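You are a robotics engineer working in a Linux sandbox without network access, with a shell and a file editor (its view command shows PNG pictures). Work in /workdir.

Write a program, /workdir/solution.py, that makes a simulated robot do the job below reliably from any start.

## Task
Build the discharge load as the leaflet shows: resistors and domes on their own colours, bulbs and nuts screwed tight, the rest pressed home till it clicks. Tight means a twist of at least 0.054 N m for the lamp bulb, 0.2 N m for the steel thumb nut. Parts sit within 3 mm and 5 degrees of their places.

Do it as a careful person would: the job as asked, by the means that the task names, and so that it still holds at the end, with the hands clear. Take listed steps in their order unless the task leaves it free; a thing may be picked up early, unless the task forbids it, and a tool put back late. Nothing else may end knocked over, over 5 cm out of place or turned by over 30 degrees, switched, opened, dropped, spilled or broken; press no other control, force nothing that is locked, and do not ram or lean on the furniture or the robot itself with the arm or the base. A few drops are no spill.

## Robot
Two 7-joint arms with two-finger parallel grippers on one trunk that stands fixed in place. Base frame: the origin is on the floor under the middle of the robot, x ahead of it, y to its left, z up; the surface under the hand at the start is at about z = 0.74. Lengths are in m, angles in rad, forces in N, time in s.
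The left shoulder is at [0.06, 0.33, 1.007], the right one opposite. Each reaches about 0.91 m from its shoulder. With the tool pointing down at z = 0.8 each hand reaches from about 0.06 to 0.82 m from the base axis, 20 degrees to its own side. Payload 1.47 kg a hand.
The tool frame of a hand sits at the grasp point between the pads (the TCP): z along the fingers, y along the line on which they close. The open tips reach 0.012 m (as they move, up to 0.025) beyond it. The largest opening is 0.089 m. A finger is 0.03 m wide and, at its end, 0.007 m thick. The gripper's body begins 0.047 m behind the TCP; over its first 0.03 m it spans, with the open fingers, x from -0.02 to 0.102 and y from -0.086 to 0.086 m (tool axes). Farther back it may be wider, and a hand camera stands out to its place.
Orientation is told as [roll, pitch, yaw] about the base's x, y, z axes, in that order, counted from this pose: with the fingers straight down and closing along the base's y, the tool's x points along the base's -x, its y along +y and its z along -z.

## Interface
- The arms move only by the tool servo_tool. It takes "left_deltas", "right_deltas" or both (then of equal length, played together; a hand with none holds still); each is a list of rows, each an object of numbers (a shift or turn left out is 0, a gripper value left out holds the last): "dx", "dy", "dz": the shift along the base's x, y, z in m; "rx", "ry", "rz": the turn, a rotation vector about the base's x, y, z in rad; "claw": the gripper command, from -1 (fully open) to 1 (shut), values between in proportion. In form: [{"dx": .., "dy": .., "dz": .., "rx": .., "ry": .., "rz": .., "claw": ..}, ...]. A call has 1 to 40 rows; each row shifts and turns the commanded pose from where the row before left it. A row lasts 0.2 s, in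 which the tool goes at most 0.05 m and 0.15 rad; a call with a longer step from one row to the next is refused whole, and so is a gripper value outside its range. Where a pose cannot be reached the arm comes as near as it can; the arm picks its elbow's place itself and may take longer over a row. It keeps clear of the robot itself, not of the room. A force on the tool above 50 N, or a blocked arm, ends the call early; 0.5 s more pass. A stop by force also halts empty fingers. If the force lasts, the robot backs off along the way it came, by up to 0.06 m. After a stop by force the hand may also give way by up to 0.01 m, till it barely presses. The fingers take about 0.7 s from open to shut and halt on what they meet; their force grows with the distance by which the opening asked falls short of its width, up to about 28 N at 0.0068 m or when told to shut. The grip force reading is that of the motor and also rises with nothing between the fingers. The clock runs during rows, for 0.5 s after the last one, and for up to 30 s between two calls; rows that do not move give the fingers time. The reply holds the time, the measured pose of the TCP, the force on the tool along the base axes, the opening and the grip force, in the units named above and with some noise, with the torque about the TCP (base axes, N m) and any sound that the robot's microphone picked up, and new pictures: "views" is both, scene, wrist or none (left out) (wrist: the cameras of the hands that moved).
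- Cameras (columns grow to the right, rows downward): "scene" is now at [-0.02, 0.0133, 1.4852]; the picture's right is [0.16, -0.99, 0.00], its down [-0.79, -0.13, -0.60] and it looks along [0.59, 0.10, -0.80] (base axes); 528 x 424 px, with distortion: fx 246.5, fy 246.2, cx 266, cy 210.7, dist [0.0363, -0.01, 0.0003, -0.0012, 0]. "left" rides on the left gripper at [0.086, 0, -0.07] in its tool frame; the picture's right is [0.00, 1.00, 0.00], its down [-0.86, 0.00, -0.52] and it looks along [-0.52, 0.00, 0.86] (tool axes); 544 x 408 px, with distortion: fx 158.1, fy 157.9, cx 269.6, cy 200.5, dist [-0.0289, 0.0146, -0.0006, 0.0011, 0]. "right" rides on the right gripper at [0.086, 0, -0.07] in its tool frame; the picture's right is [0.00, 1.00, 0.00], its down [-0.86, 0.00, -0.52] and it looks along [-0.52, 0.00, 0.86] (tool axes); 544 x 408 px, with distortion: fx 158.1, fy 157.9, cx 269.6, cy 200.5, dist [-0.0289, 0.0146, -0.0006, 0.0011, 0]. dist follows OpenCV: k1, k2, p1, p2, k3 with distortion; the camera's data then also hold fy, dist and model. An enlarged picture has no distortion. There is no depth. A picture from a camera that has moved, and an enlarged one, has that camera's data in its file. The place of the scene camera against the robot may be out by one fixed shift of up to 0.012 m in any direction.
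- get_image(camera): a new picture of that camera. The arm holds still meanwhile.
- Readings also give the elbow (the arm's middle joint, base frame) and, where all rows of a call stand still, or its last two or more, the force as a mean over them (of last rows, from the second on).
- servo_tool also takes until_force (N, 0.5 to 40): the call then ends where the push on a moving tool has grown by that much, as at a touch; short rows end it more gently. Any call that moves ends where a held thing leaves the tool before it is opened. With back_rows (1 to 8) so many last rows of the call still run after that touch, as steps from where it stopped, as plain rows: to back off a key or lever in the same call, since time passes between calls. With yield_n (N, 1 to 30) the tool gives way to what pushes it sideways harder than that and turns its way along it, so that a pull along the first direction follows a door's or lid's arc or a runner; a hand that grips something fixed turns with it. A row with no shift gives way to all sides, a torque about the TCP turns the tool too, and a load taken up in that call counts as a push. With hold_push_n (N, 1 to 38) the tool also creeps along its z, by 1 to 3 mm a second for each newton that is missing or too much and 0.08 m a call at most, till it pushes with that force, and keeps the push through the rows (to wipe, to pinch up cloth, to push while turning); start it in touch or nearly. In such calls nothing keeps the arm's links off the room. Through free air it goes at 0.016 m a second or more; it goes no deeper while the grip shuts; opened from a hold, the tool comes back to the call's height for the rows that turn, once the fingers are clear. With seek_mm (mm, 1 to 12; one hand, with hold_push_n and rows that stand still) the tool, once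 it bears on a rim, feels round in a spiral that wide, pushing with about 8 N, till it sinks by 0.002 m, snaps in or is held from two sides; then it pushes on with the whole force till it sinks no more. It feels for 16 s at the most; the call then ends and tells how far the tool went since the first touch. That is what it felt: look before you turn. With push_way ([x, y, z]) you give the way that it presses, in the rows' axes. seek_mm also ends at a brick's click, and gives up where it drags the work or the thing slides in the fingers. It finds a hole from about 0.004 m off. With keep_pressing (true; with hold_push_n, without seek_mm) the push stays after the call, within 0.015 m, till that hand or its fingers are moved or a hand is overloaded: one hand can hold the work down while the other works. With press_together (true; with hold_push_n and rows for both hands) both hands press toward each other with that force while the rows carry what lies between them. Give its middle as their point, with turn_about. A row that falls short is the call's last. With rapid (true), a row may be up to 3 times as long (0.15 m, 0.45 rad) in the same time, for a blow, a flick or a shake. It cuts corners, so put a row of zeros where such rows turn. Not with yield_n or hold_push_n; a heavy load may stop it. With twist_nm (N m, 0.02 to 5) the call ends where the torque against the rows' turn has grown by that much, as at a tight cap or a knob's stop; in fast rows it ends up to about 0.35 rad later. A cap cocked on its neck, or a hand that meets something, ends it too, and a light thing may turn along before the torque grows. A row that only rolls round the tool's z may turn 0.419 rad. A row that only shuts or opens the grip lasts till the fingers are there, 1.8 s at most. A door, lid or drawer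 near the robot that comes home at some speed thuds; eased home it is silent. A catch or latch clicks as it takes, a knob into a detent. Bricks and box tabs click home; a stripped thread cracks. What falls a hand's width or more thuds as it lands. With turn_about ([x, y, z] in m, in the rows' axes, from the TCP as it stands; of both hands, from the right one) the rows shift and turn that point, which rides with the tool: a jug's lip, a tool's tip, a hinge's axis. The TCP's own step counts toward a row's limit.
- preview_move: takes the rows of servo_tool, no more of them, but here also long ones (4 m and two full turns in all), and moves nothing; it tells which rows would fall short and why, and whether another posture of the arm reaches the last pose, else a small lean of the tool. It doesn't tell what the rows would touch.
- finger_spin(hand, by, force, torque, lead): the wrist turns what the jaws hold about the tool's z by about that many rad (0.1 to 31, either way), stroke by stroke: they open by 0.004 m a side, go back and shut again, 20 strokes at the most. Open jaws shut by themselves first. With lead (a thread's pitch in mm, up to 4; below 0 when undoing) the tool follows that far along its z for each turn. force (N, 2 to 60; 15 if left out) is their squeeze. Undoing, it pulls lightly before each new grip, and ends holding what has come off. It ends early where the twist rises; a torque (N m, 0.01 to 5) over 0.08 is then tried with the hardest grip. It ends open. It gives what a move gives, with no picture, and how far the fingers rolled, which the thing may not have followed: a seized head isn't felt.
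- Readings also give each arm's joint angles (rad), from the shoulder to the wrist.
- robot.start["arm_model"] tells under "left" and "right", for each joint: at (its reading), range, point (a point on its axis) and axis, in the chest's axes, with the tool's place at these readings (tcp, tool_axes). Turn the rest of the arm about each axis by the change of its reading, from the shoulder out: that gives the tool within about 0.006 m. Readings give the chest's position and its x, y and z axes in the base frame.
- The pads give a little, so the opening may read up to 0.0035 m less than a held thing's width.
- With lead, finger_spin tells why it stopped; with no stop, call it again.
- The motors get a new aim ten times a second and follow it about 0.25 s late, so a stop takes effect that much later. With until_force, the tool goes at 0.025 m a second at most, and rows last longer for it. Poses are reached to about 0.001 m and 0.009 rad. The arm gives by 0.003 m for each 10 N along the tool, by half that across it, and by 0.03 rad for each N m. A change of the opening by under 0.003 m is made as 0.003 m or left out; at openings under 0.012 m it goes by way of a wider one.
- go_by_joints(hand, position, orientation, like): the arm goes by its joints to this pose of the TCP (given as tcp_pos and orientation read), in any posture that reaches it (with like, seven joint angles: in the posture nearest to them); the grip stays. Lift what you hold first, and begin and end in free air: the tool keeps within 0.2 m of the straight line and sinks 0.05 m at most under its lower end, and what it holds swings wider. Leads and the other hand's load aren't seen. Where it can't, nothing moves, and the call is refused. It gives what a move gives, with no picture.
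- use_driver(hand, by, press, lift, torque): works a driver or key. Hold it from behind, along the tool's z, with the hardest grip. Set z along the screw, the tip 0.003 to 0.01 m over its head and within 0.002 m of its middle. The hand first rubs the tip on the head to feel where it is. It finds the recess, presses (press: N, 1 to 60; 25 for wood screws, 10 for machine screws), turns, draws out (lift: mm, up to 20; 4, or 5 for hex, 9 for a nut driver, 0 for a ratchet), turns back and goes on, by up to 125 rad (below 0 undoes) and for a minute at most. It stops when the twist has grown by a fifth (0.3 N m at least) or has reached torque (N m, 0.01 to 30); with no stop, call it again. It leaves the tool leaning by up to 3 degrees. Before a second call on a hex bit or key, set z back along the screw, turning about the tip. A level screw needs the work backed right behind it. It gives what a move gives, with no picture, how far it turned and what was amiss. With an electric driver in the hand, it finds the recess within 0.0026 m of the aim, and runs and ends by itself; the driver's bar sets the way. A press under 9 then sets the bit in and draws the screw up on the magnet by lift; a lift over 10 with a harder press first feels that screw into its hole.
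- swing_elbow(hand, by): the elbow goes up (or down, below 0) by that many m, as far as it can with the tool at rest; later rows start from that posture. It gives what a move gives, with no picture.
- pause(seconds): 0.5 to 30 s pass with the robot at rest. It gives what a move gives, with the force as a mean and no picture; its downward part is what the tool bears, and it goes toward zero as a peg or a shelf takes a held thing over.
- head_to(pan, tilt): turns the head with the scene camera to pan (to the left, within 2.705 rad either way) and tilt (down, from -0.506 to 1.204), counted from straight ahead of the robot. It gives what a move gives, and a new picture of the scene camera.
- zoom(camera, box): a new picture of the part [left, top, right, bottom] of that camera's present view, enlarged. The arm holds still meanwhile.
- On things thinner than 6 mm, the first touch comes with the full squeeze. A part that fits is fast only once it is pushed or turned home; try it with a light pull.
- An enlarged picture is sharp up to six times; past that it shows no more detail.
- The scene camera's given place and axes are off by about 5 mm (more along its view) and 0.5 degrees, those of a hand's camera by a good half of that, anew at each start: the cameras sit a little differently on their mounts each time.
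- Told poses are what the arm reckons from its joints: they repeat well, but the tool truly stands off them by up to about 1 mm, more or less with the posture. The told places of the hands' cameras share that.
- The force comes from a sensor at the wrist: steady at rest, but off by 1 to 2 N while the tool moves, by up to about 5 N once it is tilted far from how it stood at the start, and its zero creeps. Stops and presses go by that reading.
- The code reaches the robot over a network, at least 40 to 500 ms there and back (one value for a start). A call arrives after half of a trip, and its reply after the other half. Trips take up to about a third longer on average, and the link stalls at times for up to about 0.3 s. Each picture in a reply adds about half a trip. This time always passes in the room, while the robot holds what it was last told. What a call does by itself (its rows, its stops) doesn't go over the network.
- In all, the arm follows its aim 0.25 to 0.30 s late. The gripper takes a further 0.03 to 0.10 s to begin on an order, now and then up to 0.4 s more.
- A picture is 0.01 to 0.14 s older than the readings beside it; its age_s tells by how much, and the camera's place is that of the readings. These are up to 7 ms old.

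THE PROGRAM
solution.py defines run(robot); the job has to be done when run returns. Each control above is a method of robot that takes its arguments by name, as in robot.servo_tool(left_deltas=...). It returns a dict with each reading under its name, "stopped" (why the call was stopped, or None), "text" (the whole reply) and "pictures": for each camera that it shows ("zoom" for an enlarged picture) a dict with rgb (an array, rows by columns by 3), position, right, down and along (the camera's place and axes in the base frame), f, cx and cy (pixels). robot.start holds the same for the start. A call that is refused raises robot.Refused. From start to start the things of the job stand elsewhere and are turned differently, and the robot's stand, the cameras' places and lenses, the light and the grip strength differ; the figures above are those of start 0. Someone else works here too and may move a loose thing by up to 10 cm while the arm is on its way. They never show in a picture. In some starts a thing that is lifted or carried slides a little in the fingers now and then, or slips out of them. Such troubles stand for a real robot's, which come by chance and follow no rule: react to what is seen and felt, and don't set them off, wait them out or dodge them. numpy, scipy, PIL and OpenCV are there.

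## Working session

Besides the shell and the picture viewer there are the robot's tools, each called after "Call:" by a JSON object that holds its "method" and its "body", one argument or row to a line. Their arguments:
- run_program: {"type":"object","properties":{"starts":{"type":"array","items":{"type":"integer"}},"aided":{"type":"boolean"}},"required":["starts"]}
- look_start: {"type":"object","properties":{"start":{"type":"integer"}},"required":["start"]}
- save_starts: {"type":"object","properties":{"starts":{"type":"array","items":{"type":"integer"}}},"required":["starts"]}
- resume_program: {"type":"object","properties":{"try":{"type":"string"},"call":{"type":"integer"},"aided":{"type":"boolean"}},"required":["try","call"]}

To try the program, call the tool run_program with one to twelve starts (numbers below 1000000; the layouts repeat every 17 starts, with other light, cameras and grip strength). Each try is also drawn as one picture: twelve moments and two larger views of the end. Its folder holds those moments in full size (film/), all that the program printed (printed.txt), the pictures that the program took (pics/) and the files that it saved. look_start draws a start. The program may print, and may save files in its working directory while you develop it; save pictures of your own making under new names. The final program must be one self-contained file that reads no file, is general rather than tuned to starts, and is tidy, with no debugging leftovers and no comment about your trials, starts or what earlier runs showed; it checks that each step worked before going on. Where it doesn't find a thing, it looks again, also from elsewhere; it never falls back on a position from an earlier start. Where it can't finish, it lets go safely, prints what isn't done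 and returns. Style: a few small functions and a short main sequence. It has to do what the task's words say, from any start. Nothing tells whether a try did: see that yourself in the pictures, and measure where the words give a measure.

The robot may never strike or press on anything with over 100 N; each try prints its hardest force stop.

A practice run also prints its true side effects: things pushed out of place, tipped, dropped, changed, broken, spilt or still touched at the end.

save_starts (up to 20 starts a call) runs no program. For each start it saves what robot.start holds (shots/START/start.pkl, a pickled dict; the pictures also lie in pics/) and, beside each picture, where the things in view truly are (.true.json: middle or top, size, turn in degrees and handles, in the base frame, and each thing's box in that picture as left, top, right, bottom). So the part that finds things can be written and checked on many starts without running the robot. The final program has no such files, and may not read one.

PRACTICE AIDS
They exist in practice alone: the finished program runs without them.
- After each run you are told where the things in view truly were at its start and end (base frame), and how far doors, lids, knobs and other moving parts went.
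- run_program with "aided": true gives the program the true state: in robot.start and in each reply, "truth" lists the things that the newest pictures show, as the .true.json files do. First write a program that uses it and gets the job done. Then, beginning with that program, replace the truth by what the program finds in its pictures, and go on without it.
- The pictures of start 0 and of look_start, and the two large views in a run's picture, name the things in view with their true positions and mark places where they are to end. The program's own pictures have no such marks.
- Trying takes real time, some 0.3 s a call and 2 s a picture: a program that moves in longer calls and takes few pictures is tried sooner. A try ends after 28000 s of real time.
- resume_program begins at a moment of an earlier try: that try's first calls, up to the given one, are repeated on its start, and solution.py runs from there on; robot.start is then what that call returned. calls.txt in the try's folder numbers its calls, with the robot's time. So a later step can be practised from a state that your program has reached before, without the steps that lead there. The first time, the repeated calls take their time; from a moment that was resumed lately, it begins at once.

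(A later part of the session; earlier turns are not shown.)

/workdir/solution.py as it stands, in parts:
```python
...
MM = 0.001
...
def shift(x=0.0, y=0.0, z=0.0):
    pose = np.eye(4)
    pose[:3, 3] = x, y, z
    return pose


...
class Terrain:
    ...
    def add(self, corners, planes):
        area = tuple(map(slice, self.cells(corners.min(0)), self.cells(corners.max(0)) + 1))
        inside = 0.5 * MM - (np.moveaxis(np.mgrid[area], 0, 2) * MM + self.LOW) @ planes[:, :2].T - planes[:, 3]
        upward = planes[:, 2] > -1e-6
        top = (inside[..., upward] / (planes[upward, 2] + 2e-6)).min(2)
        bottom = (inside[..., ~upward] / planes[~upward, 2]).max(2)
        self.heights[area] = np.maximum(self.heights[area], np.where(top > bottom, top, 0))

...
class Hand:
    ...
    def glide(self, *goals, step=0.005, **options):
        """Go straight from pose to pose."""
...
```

```bash
cd /workdir && grep -n 'stopped' src/*.py && diff -r src_dbg src
```

```text
src/h_hand.py:72:                if self.note(reply)["stopped"]:
src/h_hand.py:73:                    raise Trouble(reply["stopped"])
src/l_fit.py:100:    if not r["stopped"]:
src/l_fit.py:115:    return (entered() or "sank" in str(felt["stopped"])) and np.linalg.norm((hand.pose - goal)[:2, 3]) < 5 * MM
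src/l_fit.py:174:        return "rose to the torque" in str(reply["stopped"])
diff -r src_dbg/a_geometry.py src/a_geometry.py
0a1,7
> """Builds the discharge load in the order of its leaflet.
> 
> The head camera finds the board and the parts by their colours and outlines. For each part a grasp is chosen that suits
> both the place where it lies and its seat; where there is none, the part is first laid aside or pushed into the open.
> The hand's camera checks the part on the mat, in the fingers and in its seat, where it is pressed home till it clicks or
> screwed tight. A part that was moved or has slipped is looked for again.
> """
diff -r src_dbg/d_kit.py src/d_kit.py
29c29,30
<     return [box(colour, (32, 34), heights, (x, y)), *[box(None, (2, 24), flat(heights[1]), (x + s * 8, y)) for s in PAIR]]
---
>     return [box(colour, (32, 34), heights, (x, y)),
>             *[box(None, (2, 24), flat(heights[1]), (x + s * 8, y)) for s in PAIR]]
diff -r src_dbg/d_things.py src/d_things.py
101,103c101,104
<     fuses = [Part("fuse", (x, -62, 40.2), 11.4, [pinch(X, 14.1, (48, 0)), pinch(Y, 51, (9, 9))], FUSE, ROUND, [UPRIGHT], Y)
<              for x in (-19, -49)]
<     relay = Part("relay", (44, -156, 43.5), 12, [pinch(axis, 28, (26, 27), 6 * Z) for axis in (X, Y)] + endwise(41, (2, 2)),
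---
>     fuses = [Part("fuse", (x, -62, 40.2), 11.4, [pinch(X, 14.1, (48, 0)), pinch(Y, 51, (9, 9))],
>                   FUSE, ROUND, [UPRIGHT], Y) for x in (-19, -49)]
>     relay = Part("relay", (44, -156, 43.5), 12,
>                  [pinch(axis, 28, (26, 27), 6 * Z) for axis in (X, Y)] + endwise(41, (2, 2)),
119c120,121
<     guard = Part("fan guard", (0, 85.1, 99.3), 5, [pinch(Y, 59, (0, 9), 3 * Z)], GUARD, ROUND, spread=41, halfway=TIPPING)
---
>     guard = Part("fan guard", (0, 85.1, 99.3), 5, [pinch(Y, 59, (0, 9), 3 * Z)],
>                  GUARD, ROUND, spread=41, halfway=TIPPING)
diff -r src_dbg/e_view.py src/e_view.py
91,92c91,92
<     pose = shift(*picture["position"])
<     pose[:3, :3] = Rotation.from_matrix(np.transpose([picture[axis] for axis in ("right", "down", "along")])).as_matrix()
---
>     pose, axes = shift(*picture["position"]), [picture[axis] for axis in ("right", "down", "along")]
>     pose[:3, :3] = Rotation.from_matrix(np.transpose(axes)).as_matrix()
162c162,163
<             change = np.linalg.solve(slopes.T * trust @ slopes + np.eye(len(spread)), slopes.T @ (trust * gaps) - values)
---
>             change = np.linalg.solve(slopes.T * trust @ slopes + np.eye(len(spread)),
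>                                      slopes.T @ (trust * gaps) - values)
diff -r src_dbg/g_terrain.py src/g_terrain.py
14c14,15
<                 self.add(apply(thing.pose, hull.points), np.unique(hull.equations.round(7), axis=0) @ inverse(thing.pose))
---
>                 planes = np.unique(hull.equations.round(7), axis=0)
>                 self.add(apply(thing.pose, hull.points), planes @ inverse(thing.pose))
diff -r src_dbg/h_hand.py src/h_hand.py
11,12c11,12
< BALLS = np.array([(0, 0, 170), (52, 60, 293), (52, -60, 293), (-15, 0, 376), (-25, 0, 466), (-25, 0, 556), (-25, 0, 636),
<                   (-101, 0, 626), (-101, 0, 686)]) * MM
---
> BALLS = np.array([(0, 0, 170), (52, 60, 293), (52, -60, 293), (-15, 0, 376), (-25, 0, 466), (-25, 0, 556),
>                   (-25, 0, 636), (-101, 0, 626), (-101, 0, 686)]) * MM
32c32
<         position, orientation, self.posture, self.force, self.torque, self.width = (
---
>         position, orientation, self.posture, self.force, self.width = (
34c34
<             for key in ("tcp_pos", "orientation", "joint angles", "ft_force", "torque", "width"))
---
>             for key in ("tcp_pos", "orientation", "joint angles", "ft_force", "width"))
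86c86,88
<         return np.vstack([points, apply(self.hold, thinned(self.load.shape.edges[:, :3], 150))]) if self.load else points
---
>         if not self.load:
>             return points
>         return np.vstack([points, apply(self.hold, thinned(self.load.shape.edges[:, :3], 150))])
diff -r src_dbg/i_bench.py src/i_bench.py
80c80,81
<             path = [np.linspace(a, b, int(np.abs(b - a).max() / 0.04) + 2) for a, b in zip([hand.posture, *stops], stops)]
---
>             path = [np.linspace(a, b, int(np.abs(b - a).max() / 0.04) + 2)
>                     for a, b in zip([hand.posture, *stops], stops)]
113d113
<         note('NO WAY', cost, p6(pose))
187,188c187,189
<             return max(((favour * thing.trust(pose) * score, thing, pose) for thing in things
<                         for favour, pose in doubtful[thing] if favour * (score := survey.rate(thing.shape, pose)[0]) > LIKELY),
---
>             rated = [(favour * survey.rate(thing.shape, pose)[0], thing, pose)
>                      for thing in things for favour, pose in doubtful[thing]]
>             return max(((score * thing.trust(pose), thing, pose) for score, thing, pose in rated if score > LIKELY),
193,194c194,195
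<             expected = doubtful[thing] or wanted in (None, thing)
<             doubtful[thing] = doubtful[thing] + [(1, pose) for _, pose in survey.seek(thing, Terrain(self.racks, solids=1))]
---
>             expected = bool(doubtful[thing]) or wanted in (None, thing)
>             doubtful[thing] += [(1, pose) for _, pose in survey.seek(thing, Terrain(self.racks, solids=1))]
212d212
<         note('board seen', p6(pose), share)
223c223
<         values = least_squares(misses, np.zeros(12)).x; res=misses(values).std()*5
---
>         values = least_squares(misses, np.zeros(12)).x
225d224
<         note('aligned', p6(self.board.pose), p6(nudge(values[6:] * camera_spread)), res)
diff -r src_dbg/j_grasp.py src/j_grasp.py
29a30
>     by_round_ends = part.fold == ROUND and abs(pinch.frame[:3, 1] @ part.axis) > 0.9
31c32
<         if tilt and part.fold == ROUND and abs(pinch.frame[:3, 1] @ part.axis) > 0.9 or part.axis is Y and abs(tilt) > 70:
---
>         if tilt and by_round_ends or part.axis is Y and abs(tilt) > 70:
126c127,129
<             costs = costs + min(part.misses, 3) * CHANCE.random() + (kind == "aside" and best_rest(part, pose, grasp)[0])
---
>             costs = costs + min(part.misses, 3) * CHANCE.random()
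>             if kind == "aside":
>                 costs += best_rest(part, pose, grasp)[0]
136c139,140
<             if costs[k] < best.cost and workable(bench, plan := Plan(costs[k], kind, hand, pinch, chosen[0][k], chosen[-1][k]), terrain):
---
>             plan = Plan(costs[k], kind, hand, pinch, chosen[0][k], chosen[-1][k])
>             if plan.cost < best.cost and workable(bench, plan, terrain):
157c161,162
<             cost = 8 + 10 * hemmed + 8 * rolls_off + 2 * abs(veer) - len(steps) / 3 + 60 * steps[-1, 0] * (face[0, 3] > 0.8)
---
>             outward = steps[-1, 0] * (face[0, 3] > 0.8)
>             cost = 8 + 10 * hemmed + 8 * rolls_off + 2 * abs(veer) - len(steps) / 3 + 60 * outward
202d206
<     note('plan', part.name, desc(plan))
diff -r src_dbg/k_pick.py src/k_pick.py
27c27
<     """The part's pose in two close views, and how well it fits: flat on the mat, unless raised or tilted fits better."""
---
>     """The part's pose in two close views and how well it fits: flat on the mat, unless raised or tilted is better."""
40c40
<         return share * looks ** 0.15 * min(extent(pose) / expected, 1.6) ** 0.3, share, pose
---
>         return share * looks ** 0.15 * min(extent(pose) / expected, 1.6) ** 0.3, pose
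47c47
<     best = max(map(fitted, (flat[2], *part.lookalikes(part.pose))), key=first)
---
>     best = max(map(fitted, (flat[1], *part.lookalikes(part.pose))), key=first)
50,53c50,52
<         best = max(best, *map(fitted, part.lookalikes(best[2])), key=first)
<     raised = level(at_height(part.levelled(best[2]), best[2]), 3 * MM)
<     _, score, pose = max(((fit[0] + favour, fit[0], fit[2]) for fit, favour in ((flat, 0.03), (raised, 0.015), (best, 0))), key=first)
<     note('refined', part.name, p6(pose), np.array([*flat[:2], *best[:2], part.score, raised[0]]).round(2), tr(pose)); show(views, [(part.shape, pose)])
---
>         best = max(best, *map(fitted, part.lookalikes(best[1])), key=first)
>     raised = level(at_height(part.levelled(best[1]), best[1]), 3 * MM)
>     _, (score, pose) = max((flat[0] + 0.03, flat), (raised[0] + 0.015, raised), (best[0], best), key=first)
123d121
<     note('at grasp', p6(inverse(tool) @ hand.pose), hand.posture, plan.start.posture)
131d128
<     note('width', hand.width, plan.pinch.width)
diff -r src_dbg/l_fit.py src/l_fit.py
17c17,18
<     cramped = sum(terrain.under(spots, int(part.shape.radius / MM) + margin) > TABLE + MM for margin in (0, 5, 15, 30, 50))
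---
>     cramped = sum(terrain.under(spots, int(part.shape.radius / MM) + margin) > TABLE + MM
>                   for margin in (0, 5, 15, 30, 50))
48d48
<     note('aside', [(round(c,1), p6(s.part)[:2].round().tolist()) for c, s in options])
58c58
< def sight_load(bench, hand, as_grasped, target):
---
> def sight_load(hand, as_grasped, target):
63c63
<         values, (share,) = fit_edges(lambda values: [(view, part.shape, hand.pose @ nudged(as_grasped, slide + values))],
---
>         values, (share,) = fit_edges(lambda more: [(view, part.shape, hand.pose @ nudged(as_grasped, slide + more))],
65c65,66
<         fits.append((share - 0.12 * any(slide) - 0.02 * np.sum(((slide + values) / LIKELY_SLIDE) ** 2), share, slide + values))
---
>         doubt = 0.12 * any(slide) + 0.02 * np.sum(((slide + values) / LIKELY_SLIDE) ** 2)
>         fits.append((share - doubt, share, slide + values))
68d68
<     note('inhand', np.r_[slide[:3]/MM,slide[3:]/DEG].round(1), share, fits[0][1], tr(hand.pose @ hand.hold)); show([view], [(part.shape, hand.pose @ hand.hold)])
79d78
<     note('board', p6(inverse(bench.board.pose) @ pose), share)
88c87
<         goal = board_in(bench, sight_load(bench, hand, as_grasped, stance.part)) @ stance.part @ inverse(hand.hold)
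---
>         goal = board_in(bench, sight_load(hand, as_grasped, stance.part)) @ stance.part @ inverse(hand.hold)
100c99
<     r = hand.glide(home, shift(*-(force + 4) * give) @ home, step=2.5 * MM, until_force=force)
---
>     hand.glide(home, shift(*-(force + 4) * give) @ home, step=2.5 * MM, until_force=force)
102d100
<         note('EASE', hand.force)
104d101
<     return r
109c106
<     entry, hand.clicked = hand.load.entry, False; seat = goal @ hand.hold
---
>     entry, hand.clicked = hand.load.entry, False
114c111
<     r = hand.glide(shift(z=entry + 3 * MM) @ goal, shift(z=-3 * MM) @ goal, step=2 * MM, until_force=4); where('touch', hand, seat, r)
---
>     hand.glide(shift(z=entry + 3 * MM) @ goal, shift(z=-3 * MM) @ goal, step=2 * MM, until_force=4)
117c114
<     felt = hand.play([{}] * 3, hold_push_n=8, push_way=[0, 0, -1], seek_mm=3); where('seek', hand, seat, felt)
---
>     felt = hand.play([{}] * 3, hold_push_n=8, push_way=[0, 0, -1], seek_mm=3)
126c123
<         goal = shift(*aside * MM * way) @ line_up(bench, hand, stance, as_grasped); save(bench)
---
>         goal = shift(*aside * MM * way) @ line_up(bench, hand, stance, as_grasped)
129c126
<                 r = press(hand, (hand.pose - goal)[2, 3], 20); where('press', hand, goal @ hand.hold, r)
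---
>                 press(hand, (hand.pose - goal)[2, 3], 20)
143,146c140,143
<     fits = []
<     for height, (roll, pitch) in itertools.product(np.arange(0, part.entry, 4 * MM), ((0, 0), (5, 0), (-5, 0), (0, 5), (0, -5))):
<         pose, share = fit_pose([view], part.shape, seat @ nudge((0, 0, height - 0.01, roll * DEG, pitch * DEG, 0)) @ shift(z=0.01),
<                                (0.2 * MM, 0.2 * MM, 3 * MM, DEG, DEG, DEG), FINE)
---
>     fits, leans = [], ((0, 0), (5, 0), (-5, 0), (0, 5), (0, -5))
>     for height, (roll, pitch) in itertools.product(np.arange(0, part.entry, 4 * MM), leans):
>         rough = seat @ nudge((0, 0, height - 0.01, roll * DEG, pitch * DEG, 0)) @ shift(z=0.01)
>         pose, share = fit_pose([view], part.shape, rough, (0.2 * MM, 0.2 * MM, 3 * MM, DEG, DEG, DEG), FINE)
149d145
<     note('inspect', p6(inverse(seat) @ pose), share, tr(pose)); show([view], [(part.shape, pose)])
159c155,156
<     seat, grasp = bench.board.pose @ part.seat, shift(z=height) @ turn(turn_between(UPRIGHT, part.pinches[0].frame)) @ DOWN
---
>     seat, fingers = bench.board.pose @ part.seat, SHUT._replace(width=opening)
>     grasp = shift(z=height) @ turn(turn_between(UPRIGHT, part.pinches[0].frame)) @ DOWN
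162c159,160
<         return max(0.67, np.linalg.norm((seat[:3, 3] - hand.arm.shoulder)[:2])), np.linalg.norm((seat - hand.pose)[:3, 3])
---
>         reach = np.linalg.norm((seat[:3, 3] - hand.arm.shoulder)[:2])
>         return max(reach, 0.67), np.linalg.norm((seat - hand.pose)[:3, 3])
166c164
<         _, (stance,) = stances(bench, hand, Terrain([]), SHUT._replace(width=opening), grasp, np.zeros((1, 3)), part.alike(seat))
---
>         _, (stance,) = stances(bench, hand, Terrain([]), fingers, grasp, np.zeros((1, 3)), part.alike(seat))
175c173
<         reply = hand.note(hand.robot.finger_spin(hand=hand.name, by=by, torque=twist, lead=pitch)); note('spin', hand.pose[:3,3], reply["fingers rolled"], reply['strokes'])
---
>         reply = hand.note(hand.robot.finger_spin(hand=hand.name, by=by, torque=twist, lead=pitch))
192c190
<         seat, proud = inspect(bench, hand, part); save(bench)
---
>         seat, proud = inspect(bench, hand, part)
199,200c197,198
<             hand.grip(opening); hand.hold = inverse(stance.tool) @ stance.part
<             r = hand.glide(shift(z=0.02) @ touch, touch, until_force=5); where('above', hand, seat, r)
---
>             hand.grip(opening)
>             hand.glide(shift(z=0.02) @ touch, touch, until_force=5)
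204c202
<                 r = press(hand, proud + (hand.pose - touch)[2, 3], 32 + 4 * tries); where('top press', hand, seat, r)
---
>                 press(hand, proud + (hand.pose - touch)[2, 3], 32 + 4 * tries)
diff -r src_dbg/m_job.py src/m_job.py
42c42
<         best = max(best, sighting, key=first); note('search', sighting[1] is not None and p6(sighting[1]), float(sighting[0]))
---
>         best = max(best, sighting, key=first)
52c52
<     troubles = {}
---
>     troubles = dict.fromkeys(parts, "no grasp takes it to its seat")
56d55
<                 save(bench); note('=====', part.name, bench.parts.index(part))
68,69c67,68
<                 troubles[part] = trouble; note('TROUBLE', trouble)
<     if left := [f"{part.name}: {troubles.get(part, 'no grasp takes it to its seat')}" for part in parts if not part.fixed]:
---
>                 troubles[part] = trouble
>     if left := [f"{part.name}: {troubles[part]}" for part in parts if not part.fixed]:
```

```bash
cd /workdir && cat src/l_fit.py src/m_job.py
```

```text
# ---------------------------------------------------------------- putting a part down, or in its seat

LIKELY_SLIDE = np.array([2 * MM, MM, 2 * MM, 2 * DEG, 3 * DEG, 2 * DEG])


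def let_go(bench, hand):
    hand.load.pose, hand.load = hand.pose @ hand.hold, None
    hand.grip(hand.width + 2 * GAP)
    bench.rise(hand)


def free_spots(part, terrain):
    """A few places with plenty of room for the part and for the fingers around it, the handiest first."""
    spots = np.array([(x, y) for x in np.arange(0.33, 0.75, 0.01) for y in np.arange(-0.45, 0.4, 0.01)])
    cramped = sum(terrain.under(spots, int(part.shape.radius / MM) + margin) > TABLE + MM
                  for margin in (0, 5, 15, 30, 50))
    costs = np.linalg.norm(spots - (0.43, -0.05), axis=1) + 0.15 * cramped
    for _ in range(6):
        spot = spots[costs.argmin()]
        yield costs.min(), shift(*spot)
        costs += np.linalg.norm(spots - spot, axis=1) < 0.07


def ways_to_lay(bench, hand, terrain):
    """Stances that lay the load on a free spot, flat if the grasp allows, and with its top toward the robot."""
    part, skin, ways = hand.load, hand.skin(), []
    rest = best_rest(part, part.found, inverse(hand.hold))[1]
    rest = shift(z=TABLE - apply(rest @ inverse(hand.hold), skin)[:, 2].min()) @ rest
    for far, spot in free_spots(part, terrain):
        options = []
        for yaw in range(0, 360, 30):
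            pose = spot @ swung(rest, yaw * DEG)
            cost, posture = bench.posture_for(hand, tool := pose @ inverse(hand.hold), terrain)
            if cost < np.inf and terrain.clearance(apply(tool, skin), 5).min() > -5 * MM:
                options.append((cost + 3 * far + 2 * pose[0, 2], Stance(pose, tool, posture)))
        ways += [(cost + rank, stance) for rank, (cost, stance) in enumerate(sorted(options, key=first))]
    return [stance for _, stance in sorted(ways, key=first)[:12]]


def set_aside(bench, hand):
    """Lay the load down where a new grasp can take it to its seat."""
    part, terrain, options = hand.load, bench.terrain(), []
    for stance in ways_to_lay(bench, hand, terrain):
        options.append((plan_grasp(bench, bench.hands, part, stance.part, terrain, "seat").cost, stance))
        if len(options) > 2 and min(options, key=first)[0] < 6:
            break
    for _, stance in sorted(options, key=first):
        if bench.reaches(hand, stance.tool, stance.posture):
            hand.glide(stance.tool, shift(z=-0.025) @ stance.tool, step=3 * MM, until_force=4)
            let_go(bench, hand)
            part.pose, part.moves = part.levelled(part.pose), part.moves + 1
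            return
    raise Trouble("there is no place to put it down")


def sight_load(hand, as_grasped, target):
    """Find how the load sits in the fingers, where it may have slid. Returns the view, which also shows the target."""
    part, fits = hand.load, []
    view = hand.look((hand.pose @ hand.hold + target)[:3, 3] / 2, part.shape.radius + 0.035)
    for slide in itertools.product((0, -3 * MM, 3 * MM), [0], (0, -3 * MM, 3 * MM), [0], (0, -4 * DEG, 4 * DEG), [0]):
        values, (share,) = fit_edges(lambda more: [(view, part.shape, hand.pose @ nudged(as_grasped, slide + more))],
                                     LIKELY_SLIDE / 3, FINE)
        doubt = 0.12 * any(slide) + 0.02 * np.sum(((slide + values) / LIKELY_SLIDE) ** 2)
        fits.append((share - doubt, share, slide + values))
    _, share, slide = max(fits, key=first)
    hand.hold = nudged(as_grasped, slide)
    if share < 0.25:
        raise Trouble("it does not sit right in the fingers")
    view.screens = [(part.shape, hand.pose @ hand.hold)]
    return view


def board_in(bench, view):
    """How the board is shifted in this view from where it is taken to be."""
    view.screens += bench.fitted()
    pose, share = fit_pose([view], BOARD, bench.board.pose, [MM] * 3 + [0.2 * DEG] * 3, FINE)
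    view.screens.append((BOARD, pose))
    return pose @ inverse(bench.board.pose) if share > 0.35 else np.eye(4)


def line_up(bench, hand, stance, as_grasped):
    """Hold the load just over the mouth of its seat. Returns the hand's pose that would put it fully in."""
    bench.travel(hand, stance.tool, stance.posture)
    for _ in range(5):
        goal = board_in(bench, sight_load(hand, as_grasped, stance.part)) @ stance.part @ inverse(hand.hold)
        over = shift(z=hand.load.entry + 5 * MM) @ goal
        off = apart(over, hand.pose, 0.03)
        hand.glide(over, until_force=8)
        if off < 4 * MM:
            return goal
    raise Trouble("it cannot be lined up with its seat")


def press(hand, depth, force):
    """Go straight down by this much and press on with the force. The aim slants the way in which the arm gives."""
    home, give = shift(z=-depth) @ hand.pose, MM * (Z + 0.4 * unit((hand.pose[:3, 3] - hand.arm.shoulder) * (1, 1, 0)))
    hand.glide(home, shift(*-(force + 4) * give) @ home, step=2.5 * MM, until_force=force)
    if not r["stopped"]:
        hand.glide(shift(*0.75 * hand.force[2] * give) @ hand.aim)


def feel_in(hand, goal):
    """Lower the load toward its goal, feeling round if it bears on the rim of a hole. Tells whether it has entered."""
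    entry, hand.clicked = hand.load.entry, False

    def entered():
        return hand.clicked or (hand.pose - goal)[2, 3] < max(entry - 4 * MM, entry / 2)

    hand.glide(shift(z=entry + 3 * MM) @ goal, shift(z=-3 * MM) @ goal, step=2 * MM, until_force=4)
    if entered() or hand.load.axis is Y:
        return entered()
    felt = hand.play([{}] * 3, hold_push_n=8, push_way=[0, 0, -1], seek_mm=3)
    return (entered() or "sank" in str(felt["stopped"])) and np.linalg.norm((hand.pose - goal)[:2, 3]) < 5 * MM


def insert(bench, hand, stance):
    """Set the load into its seat and let go. After a miss, aim to either side, the way in which sight is least sure."""
    part, as_grasped = hand.load, hand.hold
    way = stance.part[:3, 1] if part.axis is Y else np.cross(stance.tool[:3, 1], Z)
    for aside in itertools.islice(part.aims, 3):
        goal = shift(*aside * MM * way) @ line_up(bench, hand, stance, as_grasped)
        if feel_in(hand, goal):
            if not part.thread:
                press(hand, (hand.pose - goal)[2, 3], 20)
            let_go(bench, hand)
            part.placed, part.clicked = True, hand.clicked
            return
    raise Trouble("it does not go into its seat")


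def inspect(bench, hand, part):
    """Look at a part that was let go in its seat. Returns the seat as seen, and how far the part stands over it."""
    seat = bench.board.pose @ part.seat
    hand.grip(max(hand.width, 0.06))
    view = hand.look(seat[:3, 3], part.shape.radius + 0.035)
    view.screens = [(part.shape, seat)]
    seat = board_in(bench, view) @ seat
    fits, leans = [], ((0, 0), (5, 0), (-5, 0), (0, 5), (0, -5))
    for height, (roll, pitch) in itertools.product(np.arange(0, part.entry, 4 * MM), leans):
        rough = seat @ nudge((0, 0, height - 0.01, roll * DEG, pitch * DEG, 0)) @ shift(z=0.01)
        pose, share = fit_pose([view], part.shape, rough, (0.2 * MM, 0.2 * MM, 3 * MM, DEG, DEG, DEG), FINE)
        fits.append((share - 0.02 * abs(roll + pitch), pose))
    share, pose = max(fits, key=first)
    part.pose = pose
    if share < 0.3 and not part.clicked:
        part.placed = False
        raise Trouble("it is not in its seat")
    return seat, (pose - seat)[2, 3]


def stand_over(bench, part, opening, height):
    """Bring a hand over the part in its seat. Returns it and the stance with its tips at this height on the part."""
    seat, fingers = bench.board.pose @ part.seat, SHUT._replace(width=opening)
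    grasp = shift(z=height) @ turn(turn_between(UPRIGHT, part.pinches[0].frame)) @ DOWN

    def remoteness(hand):
        reach = np.linalg.norm((seat[:3, 3] - hand.arm.shoulder)[:2])
        return max(reach, 0.67), np.linalg.norm((seat - hand.pose)[:3, 3])

    for hand in sorted(bench.hands, key=remoteness):
        bench.park(bench.other(hand))
        _, (stance,) = stances(bench, hand, Terrain([]), fingers, grasp, np.zeros((1, 3)), part.alike(seat))
        if stance and bench.reaches(hand, stance.tool, stance.posture):
            return hand, stance
    raise Trouble("no hand can get at it from above")


def screw_tight(hand, pitch, torque):
    """Run down what is between the fingers and tighten it. Tells whether the twist twice rose to the torque."""
    def rises_to(twist, by):
        reply = hand.note(hand.robot.finger_spin(hand=hand.name, by=by, torque=twist, lead=pitch))
        return "rose to the torque" in str(reply["stopped"])

    return (any(rises_to(min(torque, 0.1), 31) for _ in range(5))
            and all(any(rises_to(torque, 2.5) for _ in range(3)) for _ in range(2)))


def fasten(bench, part):
    """Screw a part in its seat tight, or press it home with the finger tips, until it is seen to be fully down."""
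    grip = part.pinches[0]
    if part.thread:
        opening, height = grip.width + 0.014, apply(grip.frame, grip.patch)[:, 2].min() - 0.5 * MM
    else:
        opening, height = part.spread, part.shape.corners[:, 2].max()
    hand, stance = stand_over(bench, part, opening, height)
    fast = not part.thread and (part.clicked or part.shape is BRIDGE)
    for tries in range(4):
        seat, proud = inspect(bench, hand, part)
        if fast and proud < (2.2 if tries else 1.2) * MM:
            part.pose, part.fixed = bench.board.pose @ part.seat, True
            return
        if tries < 3:
            touch = shift(*(seat - stance.part)[:3, 3] + proud * Z) @ stance.tool
            hand.clicked = part.clicked
            hand.grip(opening)
            hand.glide(shift(z=0.02) @ touch, touch, until_force=5)
            if part.thread:
                fast = screw_tight(hand, part.thread.pitch, part.thread.tight * (1.35 - 0.12 * tries))
            else:
                press(hand, proud + (hand.pose - touch)[2, 3], 32 + 4 * tries)
                fast = part.clicked = hand.clicked
            bench.rise(hand)
    part.placed = False
    raise Trouble("it does not go home")


def fit(bench, part):
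    """One go at a loose part: it ends in its seat, or in a place from where it is easier to take there."""
    lead = part.pose
    try:
        plan = close_in(bench, part)
    except Trouble:
        part.false_leads.append(lead if part.pose is None else part.pose)
        raise
    if plan.kind == "look":
        raise Trouble("the fingers cannot get at it")
    try:
        reach_down(plan)
        (push if plan.kind == "push" else take_hold)(part, plan)
        if plan.kind == "seat":
            insert(bench, plan.hand, plan.end)
        else:
            part.misses = 0
    finally:
        if plan.hand.load:
            set_aside(bench, plan.hand)
        bench.rise(plan.hand)


# ---------------------------------------------------------------- the job

def sight_fallen(bench, part, survey):
    """The best match of a part that fell, among what has changed in the head camera's survey since the start."""
    change = np.linalg.norm(np.log((survey.view.rgb + 20) / (bench.first_survey.view.rgb + 20)), axis=2)
    survey.explained = survey.likeness["mat"] + np.where(cv2.blur(change, (7, 7)) > 0.13, 0.04, 4)
    survey.edges *= 1 - 0.7 * bench.first_survey.edges
    for other in bench.parts:
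        if other.pose is not None and other is not part:
            survey.explain(other.shape, other.pose)
            survey.wipe(other.shape, other.pose)
    matches = survey.seek(part, Terrain([])) + survey.seek(part, bench.terrain(without=part), anyhow=True)
    score, pose = max(((score * part.trust(pose), pose) for score, pose in matches), key=first, default=(0, None))
    return score * 0.9 ** len(part.false_leads), pose


def sightings(bench, part):
    """Where a part seems to be, and how surely: to the head camera, then to the hands' cameras from place to place."""
    def sighting(survey):
        part.pose, part.score = None, 0
        bench.take_stock(survey, part)
        return part.score, part.pose

    survey = bench.survey(bench.overview(), *bench.mat, MM)
    from_head = sighting(survey)
    if part.found is not None and from_head[0] < SURE:
        yield sight_fallen(bench, part, survey)
    yield from_head
    for y, x in itertools.product(np.arange(bench.mat[0, 1] + 0.1, bench.wall - 0.1, 0.2), (0.4, 0.67)):
        hand, middle = bench.hands[int(y < 0)], np.array([x + 0.07, y])
        bench.park(bench.other(hand))
        if bench.reaches(hand, shift(x, y, TABLE + 0.17) @ turn(-Y * 0.4) @ OUTWARD):
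            yield sighting(bench.survey([hand.look((*middle, TABLE), 0.22)], middle - 0.3, middle + 0.3, MM))


def search(bench, part):
    """Look for a lost part until it is plainly seen, or else go by the best sighting."""
    best = 0, None
    for sighting in sightings(bench, part):
        best = max(best, sighting, key=first)
        if best[0] > 0.3:
            break
    part.pose = best[1]
    if part.pose is None:
        raise Trouble("it is nowhere to be seen")


def do_step(bench, parts):
    """Fit the parts of one step of the leaflet, coming back to those that give trouble."""
    troubles = dict.fromkeys(parts, "no grasp takes it to its seat")
    for _, part, _ in itertools.product(range(3), parts, range(4)):
        if not part.fixed:
            try:
                for hand in bench.hands:
                    if hand.load:
                        set_aside(bench, hand)
                if part.pose is None or not part.placed and part.trust(part.pose) < 0.5:
                    search(bench, part)
                if not part.placed:
                    fit(bench, part)
                if part.placed:
                    fasten(bench, part)
            except (Trouble, bench.robot.Refused) as trouble:
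                part.misses += 1
                troubles[part] = trouble
    if left := [f"{part.name}: {troubles[part]}" for part in parts if not part.fixed]:
        raise Trouble("; ".join(left))


def withdraw(bench, hand):
    """Put down whatever the hand still holds, and take it out of the way."""
    try:
        if hand.load:
            set_aside(bench, hand)
        bench.park(hand)
    except (Trouble, bench.robot.Refused) as trouble:
        print(f"The {hand.name} hand is not clear: {trouble}")


def run(robot):
    bench = Bench(robot)
    try:
        bench.get_ready()
        for parts in bench.steps:
            do_step(bench, parts)
    except (Trouble, robot.Refused) as trouble:
        print(f"Stopped ({trouble}). Not fitted:", ", ".join(part.name for part in bench.parts if not part.fixed))
    for hand in bench.hands:
        withdraw(bench, hand)
```

```bash
cd /workdir && python - <<'E'
p='src/l_fit.py'
s=open(p).read()
s=s.replace('''    hand.glide(home, shift(*-(force + 4) * give) @ home, step=2.5 * MM, until_force=force)
    if not r["stopped"]:''','''    reply = hand.glide(home, shift(*-(force + 4) * give) @ home, step=2.5 * MM, until_force=force)
    if not reply["stopped"]:''')
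open(p,'w').write(s)
E
cat src/*.py > solution.py
cat > tools/names.py <<'E'
import dis,builtins,types,sys,importlib.util,ast
spec=importlib.util.spec_from_file_location('s','/workdir/solution.py');m=importlib.util.module_from_spec(spec);spec.loader.exec_module(m)
src=open('/workdir/solution.py').read()
code=compile(src,'s','exec')
used=set();attrs_l=set();attrs_s=set()
def walk(c):
    for i in dis.get_instructions(c):
        if i.opname in('LOAD_GLOBAL','LOAD_NAME'):
            used.add(i.argval)
            if not hasattr(m,i.argval) and not hasattr(builtins,i.argval): print('undefined',i.argval,c.co_name,c.co_firstlineno)
        if i.opname in('LOAD_ATTR','LOAD_METHOD'): attrs_l.add(i.argval)
        if i.opname=='STORE_ATTR': attrs_s.add(i.argval)
    for k in c.co_consts:
        if isinstance(k,types.CodeType): walk(k)
walk(code)
print('unused globals',[n for n in vars(m) if n not in used and not n.startswith('__')])
print('stored never loaded',attrs_s-attrs_l)
defs={n.name for n in ast.walk(ast.parse(src)) if isinstance(n,ast.FunctionDef)}
print('loaded, not defined here',sorted(attrs_l-attrs_s-defs))
E
python tools/names.py; grep -n 'sight_load\|\.torque\|press(' solution.py; wc -l solution.py
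```

```text
unused globals ['run']
stored never loaded set()
loaded, not defined here ['BORDER_REPLICATE', 'CELLS', 'CV_32F', 'GaussianBlur', 'INTER_LINEAR', 'LOW', 'MORPH_ELLIPSE', 'MORPH_OPEN', 'MORPH_RECT', 'Refused', 'Rodrigues', 'Sobel', 'T', '_replace', 'abs', 'all', 'any', 'append', 'arange', 'arccos', 'arctan2', 'area', 'argmax', 'argmin', 'argsort', 'array', 'as_euler', 'as_matrix', 'as_rotvec', 'asarray', 'astype', 'blur', 'cache', 'ceil', 'circle', 'clip', 'column_stack', 'concatenate', 'contourArea', 'convexHull', 'cos', 'cost', 'cross', 'cumprod', 'cumsum', 'cycle', 'default_rng', 'delete', 'diag', 'dilate', 'dstack', 'einsum', 'end', 'equations', 'errstate', 'exp', 'fillConvexPoly', 'finger_spin', 'flatnonzero', 'float32', 'frame', 'from_euler', 'from_matrix', 'from_rotvec', 'fromkeys', 'full', 'gap', 'get', 'getStructuringElement', 'get_image', 'go_by_joints', 'hand', 'head_to', 'hstack', 'inf', 'int32', 'int64', 'inv', 'isinf', 'islice', 'items', 'join', 'kind', 'linalg', 'linspace', 'log', 'max', 'maximum', 'mean', 'median', 'meshgrid', 'mgrid', 'min', 'minMaxLoc', 'minimum', 'morphologyEx', 'moveaxis', 'multiply', 'namedtuple', 'neighbors', 'norm', 'normal', 'ones', 'outer', 'part', 'patch', 'pause', 'percentile', 'pi', 'pitch', 'polylines', 'prod', 'product', 'ptp', 'r_', 'random', 'ravel', 'reduceat', 'remap', 'reshape', 'roll', 'round', 'searchsorted', 'servo_tool', 'sign', 'simplices', 'sin', 'solve', 'sort', 'sqrt', 'stack', 'start', 'sum', 'take', 'tan', 'tight', 'tile', 'tolist', 'transpose', 'uint8', 'unique', 'vstack', 'where', 'x', 'zeros', 'zeros_like', 'zoom']
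1612:def sight_load(hand, as_grasped, target):
1641:        goal = board_in(bench, sight_load(hand, as_grasped, stance.part)) @ stance.part @ inverse(hand.hold)
1650:def press(hand, depth, force):
1680:                press(hand, (hand.pose - goal)[2, 3], 20)
1756:                press(hand, proud + (hand.pose - touch)[2, 3], 32 + 4 * tries)
1874 solution.py
```

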